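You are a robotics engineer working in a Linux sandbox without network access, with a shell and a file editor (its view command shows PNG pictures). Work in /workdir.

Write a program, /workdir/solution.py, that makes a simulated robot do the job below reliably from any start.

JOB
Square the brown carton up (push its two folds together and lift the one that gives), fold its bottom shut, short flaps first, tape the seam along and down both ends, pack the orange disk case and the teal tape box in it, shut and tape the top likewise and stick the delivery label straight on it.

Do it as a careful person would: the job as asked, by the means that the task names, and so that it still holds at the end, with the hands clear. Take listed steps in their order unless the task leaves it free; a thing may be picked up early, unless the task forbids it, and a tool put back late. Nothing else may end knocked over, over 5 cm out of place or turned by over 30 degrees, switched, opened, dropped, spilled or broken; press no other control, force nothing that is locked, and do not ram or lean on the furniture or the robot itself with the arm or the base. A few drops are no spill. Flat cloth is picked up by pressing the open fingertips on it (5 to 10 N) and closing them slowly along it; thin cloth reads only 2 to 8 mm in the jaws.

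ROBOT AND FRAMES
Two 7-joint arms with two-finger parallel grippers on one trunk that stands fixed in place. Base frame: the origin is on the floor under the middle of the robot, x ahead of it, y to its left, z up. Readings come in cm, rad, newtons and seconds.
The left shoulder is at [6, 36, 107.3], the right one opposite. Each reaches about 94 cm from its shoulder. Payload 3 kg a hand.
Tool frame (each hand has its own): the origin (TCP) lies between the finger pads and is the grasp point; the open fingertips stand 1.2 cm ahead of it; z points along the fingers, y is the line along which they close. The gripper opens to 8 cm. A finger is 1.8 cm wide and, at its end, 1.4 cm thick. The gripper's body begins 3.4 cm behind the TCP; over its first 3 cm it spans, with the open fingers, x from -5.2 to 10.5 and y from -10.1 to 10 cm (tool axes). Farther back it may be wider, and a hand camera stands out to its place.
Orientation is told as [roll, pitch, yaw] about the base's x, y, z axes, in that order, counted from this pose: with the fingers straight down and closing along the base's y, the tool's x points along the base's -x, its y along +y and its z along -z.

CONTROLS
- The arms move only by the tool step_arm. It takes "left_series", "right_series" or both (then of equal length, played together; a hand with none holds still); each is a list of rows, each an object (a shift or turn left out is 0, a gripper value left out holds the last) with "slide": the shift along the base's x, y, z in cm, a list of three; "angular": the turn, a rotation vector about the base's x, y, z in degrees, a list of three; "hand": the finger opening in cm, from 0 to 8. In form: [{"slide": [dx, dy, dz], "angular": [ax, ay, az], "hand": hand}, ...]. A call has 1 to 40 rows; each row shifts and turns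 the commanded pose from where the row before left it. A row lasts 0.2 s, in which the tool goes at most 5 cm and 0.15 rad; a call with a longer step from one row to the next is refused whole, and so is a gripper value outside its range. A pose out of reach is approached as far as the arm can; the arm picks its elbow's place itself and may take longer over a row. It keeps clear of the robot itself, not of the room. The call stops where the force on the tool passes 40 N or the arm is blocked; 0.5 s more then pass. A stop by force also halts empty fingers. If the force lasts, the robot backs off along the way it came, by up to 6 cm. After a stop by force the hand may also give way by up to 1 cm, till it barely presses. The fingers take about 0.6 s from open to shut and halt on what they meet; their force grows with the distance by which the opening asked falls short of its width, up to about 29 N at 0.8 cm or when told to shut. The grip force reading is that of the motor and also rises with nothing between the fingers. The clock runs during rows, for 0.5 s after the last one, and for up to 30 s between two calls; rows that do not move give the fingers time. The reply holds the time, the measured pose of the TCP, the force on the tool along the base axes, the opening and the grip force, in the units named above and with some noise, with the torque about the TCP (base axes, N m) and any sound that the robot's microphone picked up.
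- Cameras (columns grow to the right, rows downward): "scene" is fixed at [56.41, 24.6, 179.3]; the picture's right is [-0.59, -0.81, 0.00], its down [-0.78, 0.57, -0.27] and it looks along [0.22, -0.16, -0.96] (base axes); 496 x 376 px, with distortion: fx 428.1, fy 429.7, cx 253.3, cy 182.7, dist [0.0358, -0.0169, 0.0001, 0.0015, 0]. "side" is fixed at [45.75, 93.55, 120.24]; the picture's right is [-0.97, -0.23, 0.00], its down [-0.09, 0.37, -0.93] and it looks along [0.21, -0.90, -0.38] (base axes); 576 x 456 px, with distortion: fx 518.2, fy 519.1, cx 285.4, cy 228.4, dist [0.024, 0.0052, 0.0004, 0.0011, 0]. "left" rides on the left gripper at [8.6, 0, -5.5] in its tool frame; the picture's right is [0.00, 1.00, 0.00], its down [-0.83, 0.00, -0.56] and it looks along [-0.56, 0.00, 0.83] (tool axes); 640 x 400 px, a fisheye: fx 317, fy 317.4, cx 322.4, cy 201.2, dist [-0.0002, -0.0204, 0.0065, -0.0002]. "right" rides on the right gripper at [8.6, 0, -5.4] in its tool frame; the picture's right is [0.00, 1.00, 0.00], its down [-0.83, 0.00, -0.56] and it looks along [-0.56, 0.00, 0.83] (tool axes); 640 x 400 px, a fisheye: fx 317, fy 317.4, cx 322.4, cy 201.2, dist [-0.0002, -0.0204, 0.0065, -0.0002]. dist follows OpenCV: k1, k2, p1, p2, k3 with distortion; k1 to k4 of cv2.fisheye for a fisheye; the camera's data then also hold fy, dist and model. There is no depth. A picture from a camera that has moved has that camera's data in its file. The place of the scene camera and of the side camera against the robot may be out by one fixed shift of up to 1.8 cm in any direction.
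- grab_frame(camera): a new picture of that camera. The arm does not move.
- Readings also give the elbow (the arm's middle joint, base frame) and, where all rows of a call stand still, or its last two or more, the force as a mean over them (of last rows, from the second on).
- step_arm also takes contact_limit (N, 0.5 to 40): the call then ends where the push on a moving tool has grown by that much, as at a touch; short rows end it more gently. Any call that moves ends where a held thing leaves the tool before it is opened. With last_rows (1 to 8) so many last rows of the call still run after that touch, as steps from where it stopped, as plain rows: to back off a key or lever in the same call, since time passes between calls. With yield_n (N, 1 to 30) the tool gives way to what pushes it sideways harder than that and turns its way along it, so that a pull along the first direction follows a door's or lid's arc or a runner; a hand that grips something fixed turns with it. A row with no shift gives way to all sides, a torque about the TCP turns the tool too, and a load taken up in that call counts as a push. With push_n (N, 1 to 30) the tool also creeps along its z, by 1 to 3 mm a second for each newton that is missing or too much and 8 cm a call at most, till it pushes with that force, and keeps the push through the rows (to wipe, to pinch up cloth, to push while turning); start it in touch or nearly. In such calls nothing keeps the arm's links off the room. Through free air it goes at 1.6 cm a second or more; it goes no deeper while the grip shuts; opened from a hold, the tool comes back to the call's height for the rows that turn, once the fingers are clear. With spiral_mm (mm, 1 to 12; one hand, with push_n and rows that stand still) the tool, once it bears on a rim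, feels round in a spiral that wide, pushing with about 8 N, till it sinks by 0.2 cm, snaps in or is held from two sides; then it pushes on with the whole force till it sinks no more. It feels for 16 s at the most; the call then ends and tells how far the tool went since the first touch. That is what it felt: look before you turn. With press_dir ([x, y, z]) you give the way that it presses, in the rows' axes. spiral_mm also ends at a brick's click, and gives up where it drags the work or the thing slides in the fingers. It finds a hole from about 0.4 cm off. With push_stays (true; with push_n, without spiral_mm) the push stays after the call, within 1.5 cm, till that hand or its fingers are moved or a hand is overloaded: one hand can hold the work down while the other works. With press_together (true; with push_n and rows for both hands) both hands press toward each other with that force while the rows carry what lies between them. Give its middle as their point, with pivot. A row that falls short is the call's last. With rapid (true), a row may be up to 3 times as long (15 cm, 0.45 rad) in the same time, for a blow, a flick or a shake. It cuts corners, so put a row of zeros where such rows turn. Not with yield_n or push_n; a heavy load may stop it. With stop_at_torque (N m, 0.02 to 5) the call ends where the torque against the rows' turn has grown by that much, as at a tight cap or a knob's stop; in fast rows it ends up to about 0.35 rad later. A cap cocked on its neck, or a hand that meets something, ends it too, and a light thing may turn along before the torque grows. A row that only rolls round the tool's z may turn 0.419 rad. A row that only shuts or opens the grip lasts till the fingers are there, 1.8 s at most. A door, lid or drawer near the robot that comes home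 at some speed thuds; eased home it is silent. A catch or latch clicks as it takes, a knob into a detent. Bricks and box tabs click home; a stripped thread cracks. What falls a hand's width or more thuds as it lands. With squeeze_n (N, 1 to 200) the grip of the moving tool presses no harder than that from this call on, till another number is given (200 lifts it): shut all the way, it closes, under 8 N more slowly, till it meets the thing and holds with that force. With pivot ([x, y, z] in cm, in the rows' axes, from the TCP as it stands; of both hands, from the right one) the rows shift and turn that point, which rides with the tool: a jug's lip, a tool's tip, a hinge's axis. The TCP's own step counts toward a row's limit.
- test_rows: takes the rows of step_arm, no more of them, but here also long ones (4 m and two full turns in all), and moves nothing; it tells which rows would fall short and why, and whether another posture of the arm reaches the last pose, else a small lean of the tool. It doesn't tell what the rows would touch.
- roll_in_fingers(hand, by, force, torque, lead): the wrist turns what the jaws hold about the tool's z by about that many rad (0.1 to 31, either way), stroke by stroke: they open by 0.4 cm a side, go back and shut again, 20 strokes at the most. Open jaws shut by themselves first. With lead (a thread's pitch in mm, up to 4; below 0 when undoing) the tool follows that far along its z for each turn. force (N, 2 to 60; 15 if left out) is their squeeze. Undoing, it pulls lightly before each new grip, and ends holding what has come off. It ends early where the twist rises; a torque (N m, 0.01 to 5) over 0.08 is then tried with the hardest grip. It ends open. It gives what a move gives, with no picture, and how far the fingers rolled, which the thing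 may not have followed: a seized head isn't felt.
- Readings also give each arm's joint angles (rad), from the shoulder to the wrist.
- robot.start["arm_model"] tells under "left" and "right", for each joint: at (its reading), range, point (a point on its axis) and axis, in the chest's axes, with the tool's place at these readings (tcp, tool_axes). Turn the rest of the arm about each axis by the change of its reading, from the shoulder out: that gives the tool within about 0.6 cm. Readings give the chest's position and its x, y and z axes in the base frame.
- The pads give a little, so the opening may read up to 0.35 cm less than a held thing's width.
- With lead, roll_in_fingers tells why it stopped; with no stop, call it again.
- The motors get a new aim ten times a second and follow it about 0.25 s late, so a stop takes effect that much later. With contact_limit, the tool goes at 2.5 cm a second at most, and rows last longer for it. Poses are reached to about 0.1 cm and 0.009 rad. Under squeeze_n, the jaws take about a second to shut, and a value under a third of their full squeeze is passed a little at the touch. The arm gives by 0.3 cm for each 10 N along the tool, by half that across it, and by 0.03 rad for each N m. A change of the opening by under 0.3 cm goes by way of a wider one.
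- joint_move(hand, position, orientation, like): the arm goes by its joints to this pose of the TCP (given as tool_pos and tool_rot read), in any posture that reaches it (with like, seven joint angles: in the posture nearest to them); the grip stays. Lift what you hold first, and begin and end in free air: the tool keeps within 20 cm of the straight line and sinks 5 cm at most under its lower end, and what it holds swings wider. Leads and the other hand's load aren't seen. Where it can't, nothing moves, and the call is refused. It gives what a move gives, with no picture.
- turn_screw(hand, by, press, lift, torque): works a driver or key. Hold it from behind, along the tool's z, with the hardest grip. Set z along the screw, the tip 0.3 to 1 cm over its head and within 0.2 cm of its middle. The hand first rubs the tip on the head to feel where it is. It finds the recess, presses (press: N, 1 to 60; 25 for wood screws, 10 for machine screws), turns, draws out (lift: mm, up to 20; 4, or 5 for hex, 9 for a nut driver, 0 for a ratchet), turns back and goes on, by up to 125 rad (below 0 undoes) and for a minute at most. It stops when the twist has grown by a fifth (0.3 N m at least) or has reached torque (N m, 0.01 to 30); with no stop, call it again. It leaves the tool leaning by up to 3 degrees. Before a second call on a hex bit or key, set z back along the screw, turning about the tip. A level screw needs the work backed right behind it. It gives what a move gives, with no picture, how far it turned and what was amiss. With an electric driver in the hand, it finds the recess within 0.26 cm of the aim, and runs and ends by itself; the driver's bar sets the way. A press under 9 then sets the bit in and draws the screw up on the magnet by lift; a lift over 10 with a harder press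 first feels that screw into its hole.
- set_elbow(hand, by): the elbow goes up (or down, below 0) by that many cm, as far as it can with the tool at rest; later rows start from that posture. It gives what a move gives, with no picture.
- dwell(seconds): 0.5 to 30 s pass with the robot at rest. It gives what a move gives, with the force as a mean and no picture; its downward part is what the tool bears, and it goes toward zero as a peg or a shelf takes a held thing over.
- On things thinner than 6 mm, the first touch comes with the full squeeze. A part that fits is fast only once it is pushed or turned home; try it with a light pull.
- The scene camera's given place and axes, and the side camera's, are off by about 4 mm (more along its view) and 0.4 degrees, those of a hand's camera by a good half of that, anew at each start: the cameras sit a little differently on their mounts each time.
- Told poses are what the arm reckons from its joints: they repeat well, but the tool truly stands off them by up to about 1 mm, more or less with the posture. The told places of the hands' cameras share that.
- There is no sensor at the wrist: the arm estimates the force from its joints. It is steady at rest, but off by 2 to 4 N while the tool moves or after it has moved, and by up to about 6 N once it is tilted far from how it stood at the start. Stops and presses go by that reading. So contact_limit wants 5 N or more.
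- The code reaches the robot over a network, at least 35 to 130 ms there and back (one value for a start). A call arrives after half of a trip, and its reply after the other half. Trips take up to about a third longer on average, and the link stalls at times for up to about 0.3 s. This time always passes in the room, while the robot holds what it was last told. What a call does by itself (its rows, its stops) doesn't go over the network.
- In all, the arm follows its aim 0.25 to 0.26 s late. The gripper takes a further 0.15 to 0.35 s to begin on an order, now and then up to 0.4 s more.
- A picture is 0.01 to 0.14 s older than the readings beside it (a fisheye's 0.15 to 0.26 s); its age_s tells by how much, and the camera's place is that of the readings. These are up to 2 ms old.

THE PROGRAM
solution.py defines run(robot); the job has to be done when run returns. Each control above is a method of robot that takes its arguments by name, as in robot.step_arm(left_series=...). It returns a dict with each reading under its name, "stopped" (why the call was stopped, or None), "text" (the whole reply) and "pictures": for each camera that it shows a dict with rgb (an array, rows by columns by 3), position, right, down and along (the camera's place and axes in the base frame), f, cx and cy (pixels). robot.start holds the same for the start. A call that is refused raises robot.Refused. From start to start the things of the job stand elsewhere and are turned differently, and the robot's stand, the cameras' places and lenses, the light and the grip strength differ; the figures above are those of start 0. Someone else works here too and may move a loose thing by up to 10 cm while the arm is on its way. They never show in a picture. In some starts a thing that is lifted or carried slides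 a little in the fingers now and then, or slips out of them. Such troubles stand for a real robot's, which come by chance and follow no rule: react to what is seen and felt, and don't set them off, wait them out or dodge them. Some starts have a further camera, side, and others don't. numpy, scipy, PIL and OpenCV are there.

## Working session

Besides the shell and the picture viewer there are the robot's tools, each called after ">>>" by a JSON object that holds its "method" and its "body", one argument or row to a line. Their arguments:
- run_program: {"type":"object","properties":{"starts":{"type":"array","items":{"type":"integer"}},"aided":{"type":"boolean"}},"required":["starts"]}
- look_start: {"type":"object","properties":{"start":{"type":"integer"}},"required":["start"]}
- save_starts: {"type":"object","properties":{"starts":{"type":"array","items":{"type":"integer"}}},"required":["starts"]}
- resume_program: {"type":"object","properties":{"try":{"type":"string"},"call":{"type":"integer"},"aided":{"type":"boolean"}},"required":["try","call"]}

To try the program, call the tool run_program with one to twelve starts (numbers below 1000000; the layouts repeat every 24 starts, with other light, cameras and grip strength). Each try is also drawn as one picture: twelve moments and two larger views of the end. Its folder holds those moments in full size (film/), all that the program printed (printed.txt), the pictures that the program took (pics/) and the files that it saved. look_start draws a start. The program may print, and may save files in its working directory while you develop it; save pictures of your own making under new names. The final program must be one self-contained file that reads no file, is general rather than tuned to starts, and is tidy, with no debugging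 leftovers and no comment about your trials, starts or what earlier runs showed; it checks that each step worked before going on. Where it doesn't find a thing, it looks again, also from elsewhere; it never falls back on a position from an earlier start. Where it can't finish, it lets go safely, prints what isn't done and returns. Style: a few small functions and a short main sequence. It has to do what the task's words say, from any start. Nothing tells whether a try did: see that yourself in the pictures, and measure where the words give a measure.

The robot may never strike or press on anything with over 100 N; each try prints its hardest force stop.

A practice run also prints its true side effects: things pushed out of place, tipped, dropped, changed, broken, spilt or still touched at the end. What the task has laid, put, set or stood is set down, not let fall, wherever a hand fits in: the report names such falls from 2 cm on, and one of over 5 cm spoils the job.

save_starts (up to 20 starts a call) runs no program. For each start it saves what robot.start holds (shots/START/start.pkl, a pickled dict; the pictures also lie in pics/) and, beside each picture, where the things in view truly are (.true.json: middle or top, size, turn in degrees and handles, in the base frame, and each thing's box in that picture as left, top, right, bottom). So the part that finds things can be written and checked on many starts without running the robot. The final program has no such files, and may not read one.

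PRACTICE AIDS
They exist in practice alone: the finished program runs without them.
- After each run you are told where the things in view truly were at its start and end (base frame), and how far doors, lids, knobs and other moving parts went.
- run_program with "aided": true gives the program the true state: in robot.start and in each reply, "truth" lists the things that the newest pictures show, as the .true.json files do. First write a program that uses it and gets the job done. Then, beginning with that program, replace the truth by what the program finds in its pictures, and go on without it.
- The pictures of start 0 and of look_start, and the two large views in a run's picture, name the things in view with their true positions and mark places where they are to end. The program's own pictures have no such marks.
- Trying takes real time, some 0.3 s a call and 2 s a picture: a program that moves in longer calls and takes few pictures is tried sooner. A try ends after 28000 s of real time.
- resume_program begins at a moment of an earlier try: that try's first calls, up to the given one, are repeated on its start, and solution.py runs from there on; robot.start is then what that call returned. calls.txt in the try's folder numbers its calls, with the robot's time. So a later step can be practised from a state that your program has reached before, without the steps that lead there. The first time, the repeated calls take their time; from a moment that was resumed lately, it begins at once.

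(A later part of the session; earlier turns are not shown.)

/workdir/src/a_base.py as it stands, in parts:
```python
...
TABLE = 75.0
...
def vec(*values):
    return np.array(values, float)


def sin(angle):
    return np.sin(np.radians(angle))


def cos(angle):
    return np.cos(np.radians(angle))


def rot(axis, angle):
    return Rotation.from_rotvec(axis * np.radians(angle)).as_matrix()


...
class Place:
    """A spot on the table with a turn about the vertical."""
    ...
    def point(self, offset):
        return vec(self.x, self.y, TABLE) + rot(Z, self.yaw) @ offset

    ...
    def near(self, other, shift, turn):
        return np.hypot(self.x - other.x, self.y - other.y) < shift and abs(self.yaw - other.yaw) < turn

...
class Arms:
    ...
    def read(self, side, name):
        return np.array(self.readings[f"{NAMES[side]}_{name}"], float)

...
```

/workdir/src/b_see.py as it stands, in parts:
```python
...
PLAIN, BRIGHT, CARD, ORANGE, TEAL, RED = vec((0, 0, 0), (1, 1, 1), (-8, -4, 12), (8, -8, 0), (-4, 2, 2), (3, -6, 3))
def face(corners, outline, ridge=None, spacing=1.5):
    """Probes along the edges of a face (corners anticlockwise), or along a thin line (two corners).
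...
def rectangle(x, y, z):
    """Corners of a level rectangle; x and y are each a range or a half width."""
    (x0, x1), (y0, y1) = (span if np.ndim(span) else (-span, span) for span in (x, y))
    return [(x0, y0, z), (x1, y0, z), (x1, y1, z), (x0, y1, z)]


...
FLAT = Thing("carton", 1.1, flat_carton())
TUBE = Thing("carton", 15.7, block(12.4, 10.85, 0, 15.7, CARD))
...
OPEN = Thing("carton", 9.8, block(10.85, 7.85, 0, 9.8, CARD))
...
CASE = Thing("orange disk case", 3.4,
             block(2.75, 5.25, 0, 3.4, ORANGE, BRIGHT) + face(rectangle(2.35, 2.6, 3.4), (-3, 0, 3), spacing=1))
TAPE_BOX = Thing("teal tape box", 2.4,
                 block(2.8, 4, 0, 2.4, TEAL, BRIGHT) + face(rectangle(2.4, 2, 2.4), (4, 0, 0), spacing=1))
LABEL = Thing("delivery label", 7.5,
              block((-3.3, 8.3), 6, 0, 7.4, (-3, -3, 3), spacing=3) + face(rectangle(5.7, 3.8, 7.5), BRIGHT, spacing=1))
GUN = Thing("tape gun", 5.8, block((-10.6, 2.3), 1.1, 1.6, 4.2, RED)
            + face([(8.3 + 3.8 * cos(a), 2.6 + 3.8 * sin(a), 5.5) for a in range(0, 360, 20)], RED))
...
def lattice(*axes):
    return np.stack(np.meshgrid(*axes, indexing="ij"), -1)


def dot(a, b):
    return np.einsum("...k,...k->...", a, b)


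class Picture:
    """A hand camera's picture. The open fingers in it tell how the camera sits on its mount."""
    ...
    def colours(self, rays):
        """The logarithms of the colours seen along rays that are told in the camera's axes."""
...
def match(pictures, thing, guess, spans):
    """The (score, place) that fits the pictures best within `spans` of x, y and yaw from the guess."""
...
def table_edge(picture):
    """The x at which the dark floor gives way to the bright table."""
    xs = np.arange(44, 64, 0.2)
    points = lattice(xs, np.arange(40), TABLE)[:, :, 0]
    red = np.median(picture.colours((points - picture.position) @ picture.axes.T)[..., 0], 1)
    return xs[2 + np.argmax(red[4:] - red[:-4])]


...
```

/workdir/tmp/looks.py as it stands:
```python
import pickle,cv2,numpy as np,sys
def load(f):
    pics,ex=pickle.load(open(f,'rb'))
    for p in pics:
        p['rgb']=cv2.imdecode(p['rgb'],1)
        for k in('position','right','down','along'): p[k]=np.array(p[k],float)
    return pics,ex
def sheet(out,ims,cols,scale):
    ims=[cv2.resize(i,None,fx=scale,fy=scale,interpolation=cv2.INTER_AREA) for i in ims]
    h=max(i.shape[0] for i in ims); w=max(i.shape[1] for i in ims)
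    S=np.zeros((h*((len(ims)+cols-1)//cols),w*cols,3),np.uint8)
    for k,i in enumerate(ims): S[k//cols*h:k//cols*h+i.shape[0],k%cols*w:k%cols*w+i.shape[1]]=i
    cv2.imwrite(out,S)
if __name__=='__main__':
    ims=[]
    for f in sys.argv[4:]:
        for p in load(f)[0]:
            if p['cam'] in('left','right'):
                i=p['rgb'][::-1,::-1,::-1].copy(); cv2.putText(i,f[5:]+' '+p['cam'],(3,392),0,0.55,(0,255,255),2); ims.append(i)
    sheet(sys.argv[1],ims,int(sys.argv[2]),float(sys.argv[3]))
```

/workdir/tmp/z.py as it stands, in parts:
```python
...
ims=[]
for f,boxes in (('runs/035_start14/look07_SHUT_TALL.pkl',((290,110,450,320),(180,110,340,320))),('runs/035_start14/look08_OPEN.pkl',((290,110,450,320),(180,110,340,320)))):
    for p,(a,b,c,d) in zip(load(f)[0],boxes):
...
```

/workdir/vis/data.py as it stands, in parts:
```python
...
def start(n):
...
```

View /workdir/tmp/o.png

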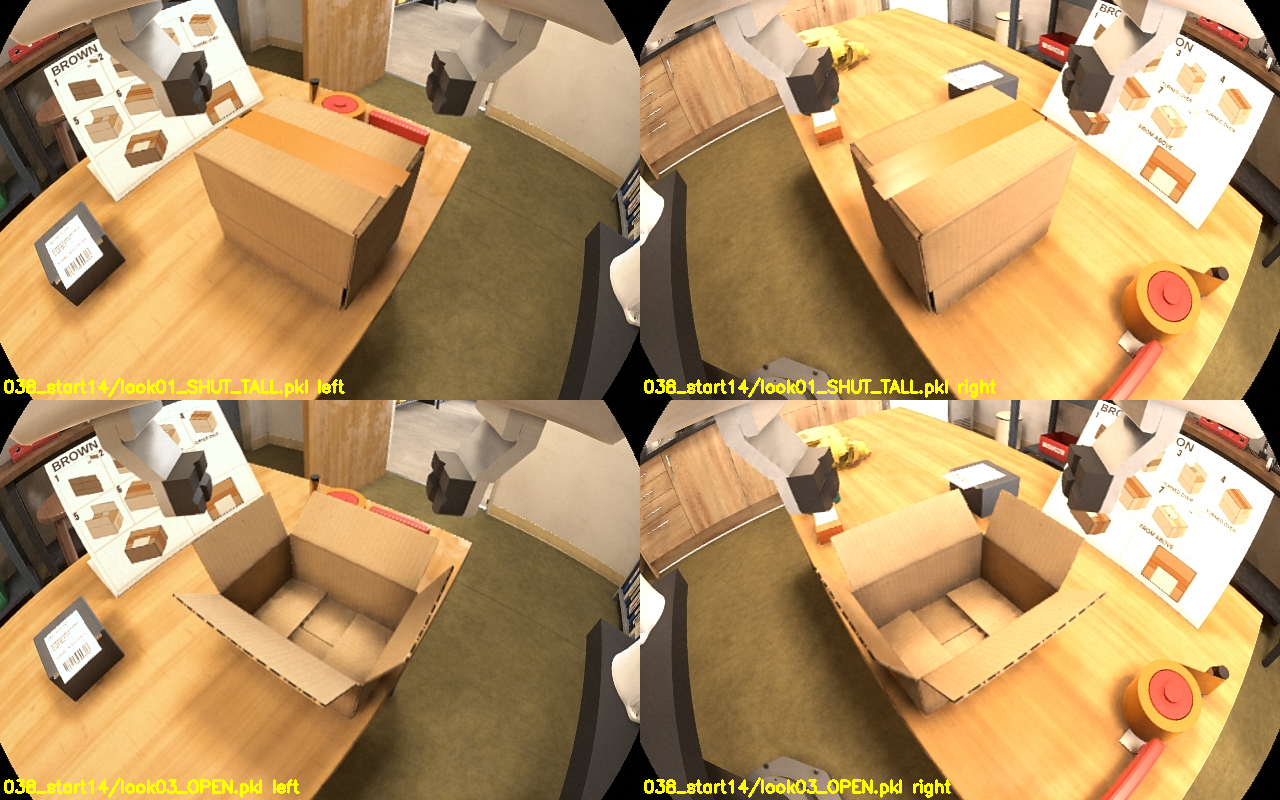

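```bash
cd /workdir; cat tmp/dry.py | head -60; cat dev/mock.py | head -60; cat vis/t0.py; sed -n 1,25p vis/data.py
```

```text
import sys,warnings,os; sys.path.insert(0,'/workdir/dev'); warnings.simplefilter('ignore'); os.chdir('/workdir/tmp')
import mock
exec(compile(open('/workdir/solution.py').read(),'solution.py','exec'))
edge,gx,gy,lx,ly,lyaw=map(float,sys.argv[1:7])
m=mock.Mock(quiet=True)
_st=m.step_arm
def st(**k):
    import io,contextlib
    f=sys._getframe(1)
    while f.f_code.co_name in('call','follow','move','both','grip','roll'): f=f.f_back
    o=io.StringIO()
    with contextlib.redirect_stdout(o): r=_st(**k)
    if o.getvalue(): print(f.f_code.co_name,f.f_lineno,o.getvalue().strip())
    if 'contact_limit' in k: r['stopped']='as much as was asked'
    return r
m.step_arm=st
Arms.grip=lambda s,side,o,**k:(s.move(side,s.shifted(side,0,o or (5.5 if k.get('squeeze_n')==25 else 2.2))),5.5 if k.get('squeeze_n')==25 else 2.2)[1]
grab=lambda a,c:{}
true_place=lambda a,t,g,p:g
true_survey=lambda a,p:(edge,Place(edge+16,gy+28,20),Place(gx,gy,3),Place(lx,ly,lyaw),{CASE:Place(edge+8,ly,70),TAPE_BOX:Place(lx-10,ly-4,0)})
run(m); print('time',m.t,'calls',m.n)
import numpy as np, itertools
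from scipy.spatial.transform import Rotation as Rot
from scipy.spatial import cKDTree
import ik
R0=np.diag([-1.,1,-1])
def box(x,y,z,st=1.2):
    ax=[np.linspace(a,b,max(2,int((b-a)/st)+2)) for a,b in (x,y,z)]
    return np.array([p for p in itertools.product(*ax) if any(abs(p[i]-l[0])<1e-9 or abs(p[i]-l[1])<1e-9 for i,l in enumerate((x,y,z)))])
def ball(r,n=80):
    i=np.arange(n)+0.5; z=1-2*i/n; a=i*2.39996; return r*np.c_[np.sqrt(1-z*z)*np.cos(a),np.sqrt(1-z*z)*np.sin(a),z]
BODY=np.vstack([box((-2.2,2.2),(-10.1,10.1),(-7,-3.4)),box((-3.2,3.2),(-10.1,10.1),(-11.5,-7)),box((-5.2,-2.9),(-2.1,2.1),(-8.6,-4.2)),box((7.6,10.3),(-1.3,1.3),(-6.9,-4.1))]+[ball(5)+[0,0,z] for z in (-15,-19,-23)])
def hand_pts(g):
    return np.vstack([BODY]+[box((-0.9,0.9),sorted((s*g/2,s*(g/2+1.4))),(-3.4,1.2)) for s in (1,-1)])
class Mock:
    class Refused(Exception): pass
    def __init__(s,q=None,quiet=False):
        s.q={h:np.array(q[h] if q else ik.Q0[h]) for h in ('left','right')}; s.g={'left':8,'right':8}; s.t=0; s.n=0; s.quiet=quiet
        s.cmd={h:ik.fk(h,s.q[h])[:2] for h in s.q}; s.start=s.read(); s.obst={}
    def read(s):
        r={'stopped':None,'text':'','time_s':round(s.t,1)}
        for h,q in s.q.items():
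            p,R,P,A=ik.fk(h,q)
            r.update({h+'_tool_pos':p.round(2).tolist(),h+'_tool_rot':Rot.from_matrix(R@R0.T).as_euler('xyz').tolist(),h+'_contact_force':[0,0,0],h+'_wrist_torque':[0,0,0],h+'_opening':s.g[h],h+'_grip_force':0,h+'_joint angles':q.round(2).tolist()})
        return r
    def pts(s,h):
        p,R,P,A=ik.fk(h,s.q[h])
        arm=[ball(r,50)+P[3]+(P[4]-P[3])*t for t,r in ((0,6.5),(0.25,6.5),(0.5,5.5),(0.75,5),(1,6))]
        return np.vstack([p+hand_pts(s.g[h])@R.T]+arm)
    def step_arm(s,left_series=None,right_series=None,**k):
        ser={h:r for h,r in (('left',left_series),('right',right_series)) if r}; n=len(next(iter(ser.values()))); assert n<=40
        mg={h:(9,0) for h in ser}; err={h:0 for h in ser}; low={h:999 for h in ser}; dmin=999
        for i in range(n):
            for h,rows in ser.items():
                row=rows[i]; p,R=s.cmd[h]; d=np.array(row.get('slide',[0,0,0])); a=np.radians(row.get('angular',[0,0,0]))
                assert np.linalg.norm(d)<=5.001 and np.linalg.norm(a)<=0.1501,(h,i,d,a)
                s.cmd[h]=(p+d,Rot.from_rotvec(a).as_matrix()@R); s.g[h]=row.get('hand',s.g[h])
                s.q[h],ep,er,P=ik.ik(h,s.q[h],*s.cmd[h]); lo,hi=ik.lim(h).T; m=np.minimum(s.q[h]-lo,hi-s.q[h])
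                mg[h]=min(mg[h],(round(m.min(),2),int(m.argmin())+1)); err[h]=max(err[h],ep+10*er)
            A={h:s.pts(h) for h in s.q}
            for h in ser: low[h]=min(low[h],A[h][A[h][:,0]>50][:,2].min() if (A[h][:,0]>50).any() else 999)
            dmin=min(dmin,cKDTree(A['left']).query(A['right'])[0].min())
        s.t+=0.2*n+0.6; s.n+=1
        bad=dmin<2 or any(mg[h][0]<0.2 or err[h]>0.15 for h in ser)
        if bad or not s.quiet: print('!!' if bad else '  ',s.n,f'rows {n} gap {dmin:.1f}',*[f'| {h[0]} margin {mg[h][0]} j{mg[h][1]} err {err[h]:.1f} low {low[h]:.1f}' for h in ser])
        return s.read()
    def dwell(s,seconds): s.t+=seconds; return s.read()
import sys,os,time; sys.path+=['/workdir/dev','/workdir/tmp']; os.chdir('/workdir/tmp')
import looks
exec(open('/workdir/src/a_base.py').read()+open('/workdir/src/b_see.py').read())
class A:
    def __init__(s,p): s.p=p
    def call(s,*a,**k): return {'pictures':{'left':s.p,'right':s.p}}
    def measured(s,side): return s.p['tool']
for n in (1,6,7):
    ps,ex=looks.load(f'/workdir/runs/027_start{n}/look01_survey.pkl'); t=time.time(); pics=[Picture(A(p),1) for p in ps[:2]]; print(time.time()-t,table_edge(pics[0]),[(p.position-p.data['position']).round(2) for p in pics])
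    for thing, turn in ((FLAT, 60), (GUN, 45), (LABEL, 60), (CASE, 90), (TAPE_BOX, 90)):
        t=time.time(); s,p=match(pics, thing, Place(75, -5), (25, 60, turn)); print(thing.name,round(s,2),np.round([*vars(p).values()],2),round(time.time()-t,1))
import sys,pickle,json,glob,cv2,numpy as np
sys.path+=['/workdir/dev','/workdir/tmp']
import cam,looks
exec(open('/workdir/src/a_base.py').read())
def start(n):
    s=pickle.load(open(f'/workdir/shots/{n}/start.pkl','rb')); T={}
    for f in glob.glob(f'/workdir/shots/{n}/pics/*.true.json')+glob.glob(f'/workdir/shots/{n%24}/pics/*.true.json')*0:
        for t in json.load(open(f))['things']: T[t['name']]=t
    P={}
    for k,t in T.items():
        if 'centre' not in t or 'yaw' not in t: continue
        x,y,z=t['centre']
        if k=='brown carton':
            yaw=wrap(t['yaw']+90,360); P['flat']=Place(*Place(x,y,yaw).point(vec(0,-7.5,0))[:2],yaw)
        if k=='red tape gun': P['gun']=Place(*Place(x,y,t['yaw']).point(vec(-4.6,-1.3,0))[:2],t['yaw'])
        if k=='delivery label': P['label']=Place(x,y,t['yaw']+90)
        if k=='orange disk case': P['case']=Place(x,y,wrap(t['yaw'],180))
        if k=='teal tape box': P['teal']=Place(x,y,wrap(t['yaw'],180))
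    return s['pictures'],P,T
def rect(pic,place,z,x0,x1,y0,y1,res):
    xs=np.arange(x1,x0,-res); ys=np.arange(y1,y0,-res)
    Q=np.stack([*np.meshgrid(xs,ys,indexing='ij'),np.full((len(xs),len(ys)),z)],-1)@rot(Z,place.yaw).T+place.point(vec(0,0,0))
    m=cam.project(pic,Q).astype('f')
    return cv2.remap(pic['rgb'],m[...,0],m[...,1],cv2.INTER_LINEAR)
def grid(im,x0,x1,y0,y1,res,step):
```

```bash
cd /workdir; cat > vis/v5.py <<'E'
exec(open('/workdir/vis/data.py').read())
exec(open('/workdir/src/b_see.py').read())
out={}
for n in range(24):
    pics,P,T=start(n)
    class Pic(Picture):
        def __init__(s,d):
            s.data=d; s.position=vec(*d['position']); s.axes=vec(d['right'],d['down'],d['along']); s.logs=cv2.GaussianBlur(np.log(d['rgb'].astype('f')+20),(0,0),0.7)
    ps=[Pic(pics[k]) for k in('left','right')]
    e=table_edge(ps[0])
    for k,th,t in (('gun',GUN,45),('label',LABEL,60),('flat',FLAT,60),('case',CASE,90),('teal',TAPE_BOX,90)):
        if k not in P: P[k]=match(ps,th,Place(75,-5),(25,60,t))[1]
    out[n]=(float(e),{k:tuple(float(v) for v in vars(p).values()) for k,p in P.items()})
    print(n,f'e{e:.0f}',*[f"{k[0]} {P[k].x:.0f},{P[k].y:.0f},{P[k].yaw:.0f}" for k in('gun','label','flat','case','teal')],'S' if 'side' in pics else '')
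pickle.dump(out,open('/workdir/tmp/layouts.pkl','wb'))
E
python3 vis/v5.py
```

```text
0 e52 g 75,-28,8 l 90,28,-13 f 69,4,-35 c 58,30,-85 t 73,38,31 S
1 e52 g 71,-30,2 l 90,28,0 f 70,-1,0 c 58,32,23 t 70,31,49 S
2 e52 g 67,-51,14 l 92,10,-30 f 72,-19,-19 c 68,14,-80 t 80,11,-23 S
3 e52 g 78,-53,5 l 87,7,3 f 70,-25,21 c 63,6,69 t 78,5,6 S
4 e62 g 65,-48,1 l 87,8,13 f 74,-19,28 c 62,7,76 t 65,17,-12 S
5 e52 g 75,-39,11 l 90,18,11 f 70,-14,30 c 60,12,-75 t 81,11,7 S
6 e52 g 72,-60,6 l 90,-5,20 f 64,-33,0 c 64,-2,28 t 78,4,62 S
7 e57 g 82,-34,0 l 92,28,9 f 73,-10,-11 c 80,36,29 t 68,19,-76 S
8 e52 g 67,-50,-6 l 90,8,2 f 75,-24,9 c 61,19,-74 t 74,11,3 S
9 e52 g 71,-41,14 l 85,28,-17 f 73,-13,28 c 70,31,-46 t 62,11,82 S
10 e52 g 68,-50,14 l 90,6,-14 f 64,-19,-1 c 76,10,-53 t 64,20,64 S
11 e60 g 73,-52,2 l 82,13,26 f 68,-24,9 c 63,20,4 t 61,3,-39 S
12 e52 g 75,-44,14 l 88,20,-16 f 66,-10,10 c 64,24,86 t 77,22,5 S
13 e52 g 74,-33,4 l 87,30,-6 f 71,-0,-22 c 63,34,46 t 76,24,-28 S
14 e55 g 71,-41,3 l 90,18,0 f 69,-11,-10 c 57,18,-9 t 70,27,-61 S
15 e52 g 71,-40,3 l 90,18,0 f 70,-11,0 c 77,14,4 t 74,24,84 S
16 e52 g 66,-32,3 l 90,26,-12 f 67,2,24 c 64,30,73 t 78,30,-90 S
17 e51 g 72,-42,8 l 87,15,-33 f 71,-13,16 c 61,20,65 t 73,21,82 S
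18 e57 g 83,-43,3 l 91,8,14 f 67,-16,10 c 74,9,-64 t 68,23,14 S
19 e52 g 74,-30,-4 l 86,37,-28 f 68,1,-16 c 59,29,31 t 71,28,-14 S
20 e51 g 66,-41,7 l 91,9,21 f 72,-14,1 c 61,18,78 t 79,16,64 S
21 e52 g 73,-50,2 l 90,14,-29 f 66,-22,-8 c 66,4,-53 t 60,17,28 S
22 e52 g 68,-44,2 l 91,12,-25 f 73,-17,-7 c 78,15,88 t 60,10,11 S
23 e61 g 66,-50,0 l 89,8,-10 f 75,-19,11 c 74,6,65 t 61,16,-84 S
```

```bash
cd /workdir; cat > vis/c1.py <<'E'
import sys,os,time,glob; sys.path+=['/workdir/dev','/workdir/tmp']
import looks
exec(open('/workdir/src/a_base.py').read()+open('/workdir/src/b_see.py').read())
def load(f):
    ps,ex=looks.load(f); out=[]
    for d in ps:
        p=Picture.__new__(Picture); p.data=d; p.position=d['position']; p.axes=vec(d['right'],d['down'],d['along']); p.logs=cv2.GaussianBlur(np.log(d['rgb'].astype('f')+20),(0,0),0.7); out.append(p)
    return out,ex
def faces_of(top,short,long,skew=0):
    faces=[]
    for turn in (0,90,180,270):
        away,half,hinge,angle=(10.8,7.6,top-0.6,short) if turn%180 else (7.8,10.6,top-0.2,long)
        line=(away,0),(away,hinge),(away-7.6*sin(angle),hinge+7.6*cos(angle))
        for (y0,z0),(y1,z1) in zip(line,line[1:]):
            faces.append(vec((-half,y0,z0),(half,y0,z0),(half,y1,z1),(-half,y1,z1))@rot(Z,turn).T)
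    return vec(*faces)
def edges(faces,sp=1.5):
    return vec(*[p for f in faces for k in range(4) for p in face([f[k-1],f[k]],BRIGHT,spacing=sp)])
def hidden(faces,eye,pts,margin=0.02):
    u,v=faces[:,1]-faces[:,0],faces[:,3]-faces[:,0]
    M=np.stack(np.broadcast_arrays(u,v,(eye-pts)[:,None]),-1)
    a,b,t=np.moveaxis(np.linalg.solve(M,np.broadcast_to((eye-faces[:,0])[...,None],M.shape[:2]+(3,1)))[...,0],-1,0)
    return ((abs(a-0.5)<0.5)&(abs(b-0.5)<0.5)&(t<1-margin)).any(1)
def prep(pics,faces,place):
    P=edges(faces); out=[]
    for p in pics:
        eye=(p.position-place.point(0*Z))@rot(Z,place.yaw); Q=P[~hidden(faces,eye,P[:,0])]
        across=np.cross(Q[:,1],Q[:,0]-eye); across/=np.linalg.norm(across,axis=1)[:,None]
        sil=hidden(faces,eye,Q[:,0]+0.6*across,-9)*1.0-hidden(faces,eye,Q[:,0]-0.6*across,-9)
        out.append((p,Q[:,0].astype('f'),Q[:,1].astype('f'),sil.astype('f')))
    return out
def sat(v): return v/(1+abs(v))
def nrm(c): return np.sqrt(dot(c,c))
def agree(views,origins,axes,reach,mode):
    tot=cnt=0
    for p,pt,al,sil in views:
        turn=(p.axes@axes).T.astype('f'); rays=((origins-p.position)@p.axes.T).astype('f')[:,None]+pt@turn
        ac=np.cross(al@turn,rays); ac*=reach/nrm(ac)[...,None]
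        ch=p.colours(rays+ac)-p.colours(rays-ac)
        if mode=='norm': v=sat(6*nrm(ch))
        if mode=='sil': v=np.where(sil!=0,sat(dot(ch,CARD.astype('f'))*sil),0)
        if mode=='mix': v=sat(6*nrm(ch))+0.5*sat(dot(ch,CARD.astype('f'))*sil)
        if mode=='mix2': v=sat(4*nrm(ch)+dot(ch,CARD.astype('f'))*sil*0.5)
        tot=tot+v.sum(1); cnt+=len(pt)
    return tot/cnt
def bp(pics,faces,middle,spans,steps,reach,mode,thin=1):
    views=[(p,a[::thin],b[::thin],c[::thin]) for p,a,b,c in prep(pics,faces,middle)]
    xs,ys,yaws=(v+st*np.arange(-round(sp/st),round(sp/st)+1) for v,sp,st in zip(vars(middle).values(),spans,steps))
    o=lattice(xs,ys,TABLE).reshape(-1,3)
    sc=vec(*[agree(views,o,rot(Z,y),reach,mode) for y in yaws]).reshape(len(yaws),len(xs),len(ys))
    pk=sorted(np.argwhere(sc==maximum_filter(sc,3)),key=lambda q:-sc[tuple(q)])
    return [(sc[k,i,j],Place(xs[i],ys[j],yaws[k])) for k,i,j in pk[:4]]
def mt(pics,faces,guess,mode):
    unit=vec(1,1,4.5); found=[]
    for _,pl in bp(pics,faces,guess,(12,12,30),1.2*unit,1,mode,2):
        for st,c,r in ((0.4,3,0.5),(0.17,2,0.3),(0.06,2,0.25)): s,pl=bp(pics,faces,pl,c*st*unit,st*unit,r,mode)[0]
        found.append((s,pl))
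    found.sort(key=lambda r:-r[0]); return found
def lying(f): return (f-[0,0,12.4])@rot(Z,90).T@rot(Y,90).T+[0,0,7.85]
M=dict(TUBE=lying(faces_of(17.4,0,0)),STOOD=faces_of(17.4,0,0),HALF=faces_of(17.4,97,0),SPRUNG=faces_of(17.4,97,42),TAPED=faces_of(17.4,97,90),OPEN=faces_of(10,0,0),SPREAD=faces_of(10,-23,-49),HALF2=faces_of(10,97,-49),SPRUNG2=faces_of(10,97,40),TAPED2=faces_of(10,97,90))
if __name__=='__main__':
  for f,k,alt in (('035_start14/look01','TUBE','TAPED'),('035_start14/look02','STOOD','HALF'),('035_start14/look03','HALF','STOOD'),('035_start14/look04','HALF','SPRUNG'),('035_start14/look05','SPRUNG','TAPED'),('035_start14/look07','TAPED','SPRUNG'),('035_start14/look08','OPEN','TAPED'),('038_start14/look03','SPREAD','HALF2')):
    pics,ex=load(glob.glob(f'/workdir/runs/{f}*')[0]); T=Place(**ex['true']); g=Place(T.x+2.3,T.y-3.1,T.yaw+7); line=f'{k:7s}'
    for mode in('norm','sil','mix','mix2'):
        t=time.time(); r=mt(pics,M[k],g,mode); s,p=r[0]; t=time.time()-t
        s2=max([q for q,pl in r if not pl.near(p,1.5,8)]+[0]); sa=mt(pics,M[alt],g,mode)[0][0]
        line+=f' | {s:.2f}/{s2:.2f}/{sa:.2f} {p.x-T.x:5.2f} {p.y-T.y:5.2f} {p.yaw-T.yaw:4.1f}'
    print(line,f'{t:.1f}s')
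E
python3 vis/c1.py
```

```text
TUBE    | 0.49/0.39/0.36  0.13  0.10 -0.7 | 0.19/0.11/0.09  0.19 -0.24  1.4 | 0.56/0.43/0.40  0.19 -0.01  0.0 | 0.44/0.34/0.32  0.18 -0.01  0.1 0.7s
STOOD   | 0.60/0.39/0.55  0.13 -0.24  0.3 | 0.11/0.07/0.08 -1.93 -0.53 -13.6 | 0.59/0.44/0.55  0.24 -0.02 -1.0 | 0.53/0.35/0.49  0.13 -0.24  0.3 1.1s
HALF    | 0.64/0.44/0.58  0.19 -0.25 -0.4 | 0.08/0.07/0.06  9.33 -7.33 24.0 | 0.65/0.47/0.58  0.19 -0.13 -1.0 | 0.59/0.38/0.53  0.13 -0.30 -0.5 1.2s
HALF    | 0.52/0.44/0.49  0.13  0.10 -1.5 | 0.12/0.09/0.08 -0.16  0.96 -11.0 | 0.55/0.38/0.52  0.01  0.10 -2.0 | 0.45/0.36/0.42  0.07  0.10 -1.5 0.9s
SPRUNG  | 0.62/0.40/0.48  0.13 -0.07 -0.7 | 0.08/0.08/0.15 -0.22  0.78 -11.5 | 0.63/0.41/0.54  0.01 -0.13 -1.0 | 0.55/0.33/0.43  0.07 -0.07 -0.4 1.0s
TAPED   | 0.53/0.38/0.51  0.13 -0.01 -0.7 | 0.17/0.09/0.09  0.01 -0.24 -1.7 | 0.61/0.39/0.53  0.07 -0.01 -0.5 | 0.50/0.30/0.44  0.07 -0.01 -0.5 1.0s
OPEN    | 0.55/0.45/0.60  0.01 -0.42  0.8 | 0.11/0.09/0.15 -0.84 -0.30 -1.5 | 0.58/0.42/0.63  0.24 -0.30  1.8 | 0.49/0.34/0.54  0.01 -0.41  0.8 1.3s
SPREAD  | 0.64/0.40/0.57  0.19 -0.13  1.1 | 0.10/0.09/0.12  5.27 -0.19 -0.2 | 0.70/0.43/0.61  0.07 -0.13  0.8 | 0.58/0.34/0.51  0.13 -0.13  0.8 1.1s
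```

```bash
cd /workdir; cat > vis/c2.py <<'E'
__name__='x'; exec(open('/workdir/vis/c1.py').read())
def model(top,short,long,skew):
    faces=[];lines=[]
    for turn in (0,90,180,270):
        away,half,hinge,angle=(10.8,7.75,top-0.6,short) if turn%180 else (7.8,10.6,top-0.2,long)
        line=[(away,0),(away,hinge),(away-7.6*sin(angle),hinge+7.6*cos(angle))]
        if not angle: del line[1]
        for (y0,z0),(y1,z1) in zip(line,line[1:]):
            faces.append(vec((-half,y0,z0),(half,y0,z0),(half,y1,z1),(-half,y1,z1))@rot(Z,turn).T)
    if long==90: faces.append(vec(*rectangle(10.6,2.4,top)))
    f=vec(*faces); f[...,0]+=skew*f[...,1]; return f
_h=hidden
hidden=lambda f,e,p,m=0.008:_h(f,e,p,m)
def agree(views,origins,axes,reach,mode):
    tot=cnt=0
    for p,pt,al,sil in views:
        turn=(p.axes@axes).T.astype('f'); rays=((origins-p.position)@p.axes.T).astype('f')[:,None]+pt@turn
        a=al@turn; ac=np.cross(a,rays); ac*=reach/nrm(ac)[...,None]
        c1,c2=p.colours(rays+ac),p.colours(rays-ac); g=mode[1]
        if mode[0]==0: v=sat(g*nrm(c1-c2))
        if mode[0]==1:
            c0=p.colours(rays); v=sat(g*(nrm(c1-c0)+nrm(c2-c0)))
        if mode[0]==2:
            a=a*reach/nrm(a)[:,None]; v=sat(g*nrm(c1-c2))-sat(g*nrm(p.colours(rays+a)-p.colours(rays-a)))
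        if mode[0]==3:
            a=a*2*reach/nrm(a)[:,None]; v=sat(g*nrm(c1-c2))-0.5*sat(g*nrm(p.colours(rays+a+ac)-c1))-0.5*sat(g*nrm(p.colours(rays+a-ac)-c2))
        tot=tot+v.sum(1); cnt+=len(pt)
    return tot/cnt
k=0.045
M=dict(TUBE=lying(model(17.4,0,0,0)),STOOD=model(17.4,0,0,0),HALF=model(17.4,97,0,k),SPRUNG=model(17.4,97,42,k),TAPED=model(17.4,97,90,k),OPEN=model(10,0,0,-k),SPREAD=model(10,-23,-49,-k),HALF2=model(10,97,-49,-k),SPRUNG2=model(10,97,40,-k),TAPED2=model(10,97,90,-k))
if len(sys.argv)>1:
  for f,k,alt in (('035_start14/look01','TUBE','TAPED'),('035_start14/look02','STOOD','HALF'),('035_start14/look03','HALF','STOOD'),('035_start14/look04','HALF','SPRUNG'),('035_start14/look05','SPRUNG','TAPED'),('035_start14/look07','TAPED','SPRUNG'),('035_start14/look07','TAPED','OPEN'),('035_start14/look08','OPEN','TAPED'),('038_start14/look03','SPREAD','HALF2')):
    pics,ex=load(glob.glob(f'/workdir/runs/{f}*')[0]); T=Place(**ex['true']); g=Place(T.x+2.3,T.y-3.1,T.yaw+7); line=f'{k:7s}'
    for mode in((0,6),(2,6),(3,6),(3,12)):
        r=mt(pics,M[k],g,mode); s,p=r[0]
        s2=max([q for q,pl in r if not pl.near(p,1.5,8)]+[0]); sa=mt(pics,M[alt],g,mode)[0][0]
        line+=f' | {s:.2f}/{s2:.2f}/{sa:.2f} {p.x-T.x:5.2f} {p.y-T.y:5.2f} {p.yaw-T.yaw:4.1f}'
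    print(line)
E
python3 vis/c2.py 1
```

```text
TUBE    | 0.57/0.38/0.39  0.13  0.15 -0.5 | 0.33/0.20/0.16  0.19 -0.18 -0.2 | 0.34/0.20/0.17  0.13 -0.07 -0.7 | 0.35/0.22/0.17  0.13 -0.13 -0.7
STOOD   | 0.72/0.49/0.59  0.02 -0.18 -0.5 | 0.39/0.23/0.30 -0.16 -0.08 -0.4 | 0.43/0.24/0.32  0.13 -0.24 -0.2 | 0.40/0.24/0.31  0.07 -0.19 -0.7
HALF    | 0.70/0.42/0.67  0.01 -0.13 -0.2 | 0.38/0.19/0.33 -0.04 -0.13  0.1 | 0.41/0.18/0.38  0.07 -0.13 -0.5 | 0.39/0.17/0.36  0.07 -0.13 -0.5
HALF    | 0.60/0.40/0.50  0.13 -0.18  0.1 | 0.32/0.18/0.27  0.18 -0.19 -0.4 | 0.34/0.20/0.27  0.13 -0.19  0.1 | 0.33/0.18/0.29  0.07 -0.01 -1.0
SPRUNG  | 0.63/0.41/0.52  0.07 -0.12 -0.5 | 0.34/0.25/0.29  0.07 -0.07 -0.4 | 0.35/0.25/0.29  0.01 -0.18  0.0 | 0.35/0.25/0.29  0.13 -0.18  0.0
TAPED   | 0.58/0.42/0.53 -0.10 -0.07  0.0 | 0.36/0.26/0.29 -0.16 -0.01 -0.4 | 0.37/0.25/0.30 -0.04 -0.07 -0.5 | 0.38/0.26/0.30 -0.04 -0.07 -0.5
TAPED   | 0.58/0.42/0.45 -0.10 -0.07  0.0 | 0.36/0.26/0.26 -0.16 -0.01 -0.4 | 0.37/0.25/0.25 -0.04 -0.07 -0.5 | 0.38/0.26/0.25 -0.04 -0.07 -0.5
OPEN    | 0.67/0.46/0.53 -0.10 -0.07 -0.2 | 0.35/0.22/0.23 -0.16 -0.02 -0.4 | 0.37/0.21/0.24  0.01 -0.08 -0.7 | 0.37/0.22/0.24  0.01 -0.07 -0.7
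SPREAD  | 0.65/0.40/0.57  0.12 -0.07 -0.4 | 0.40/0.17/0.33  0.24 -0.13  0.1 | 0.39/0.17/0.32  0.13 -0.07 -0.4 | 0.39/0.18/0.33  0.13 -0.07 -0.7
```

```bash
cd /workdir; cat > vis/v6.py <<'E'
exec(open('/workdir/vis/data.py').read())
ims=[]
for n in (4,11,23,7):
    pics,P,T=start(n); ims.append(pics['left']['rgb'][::-1,::-1,::-1]); print(n,np.round(pics['left']['position']))
looks.sheet('/workdir/tmp/o.png',ims,4,0.5)
E
python3 vis/v6.py
```

```text
4 [ 57.  21. 114.]
11 [ 55.  20. 112.]
23 [ 55.  19. 110.]
7 [ 47.  39. 112.]
```

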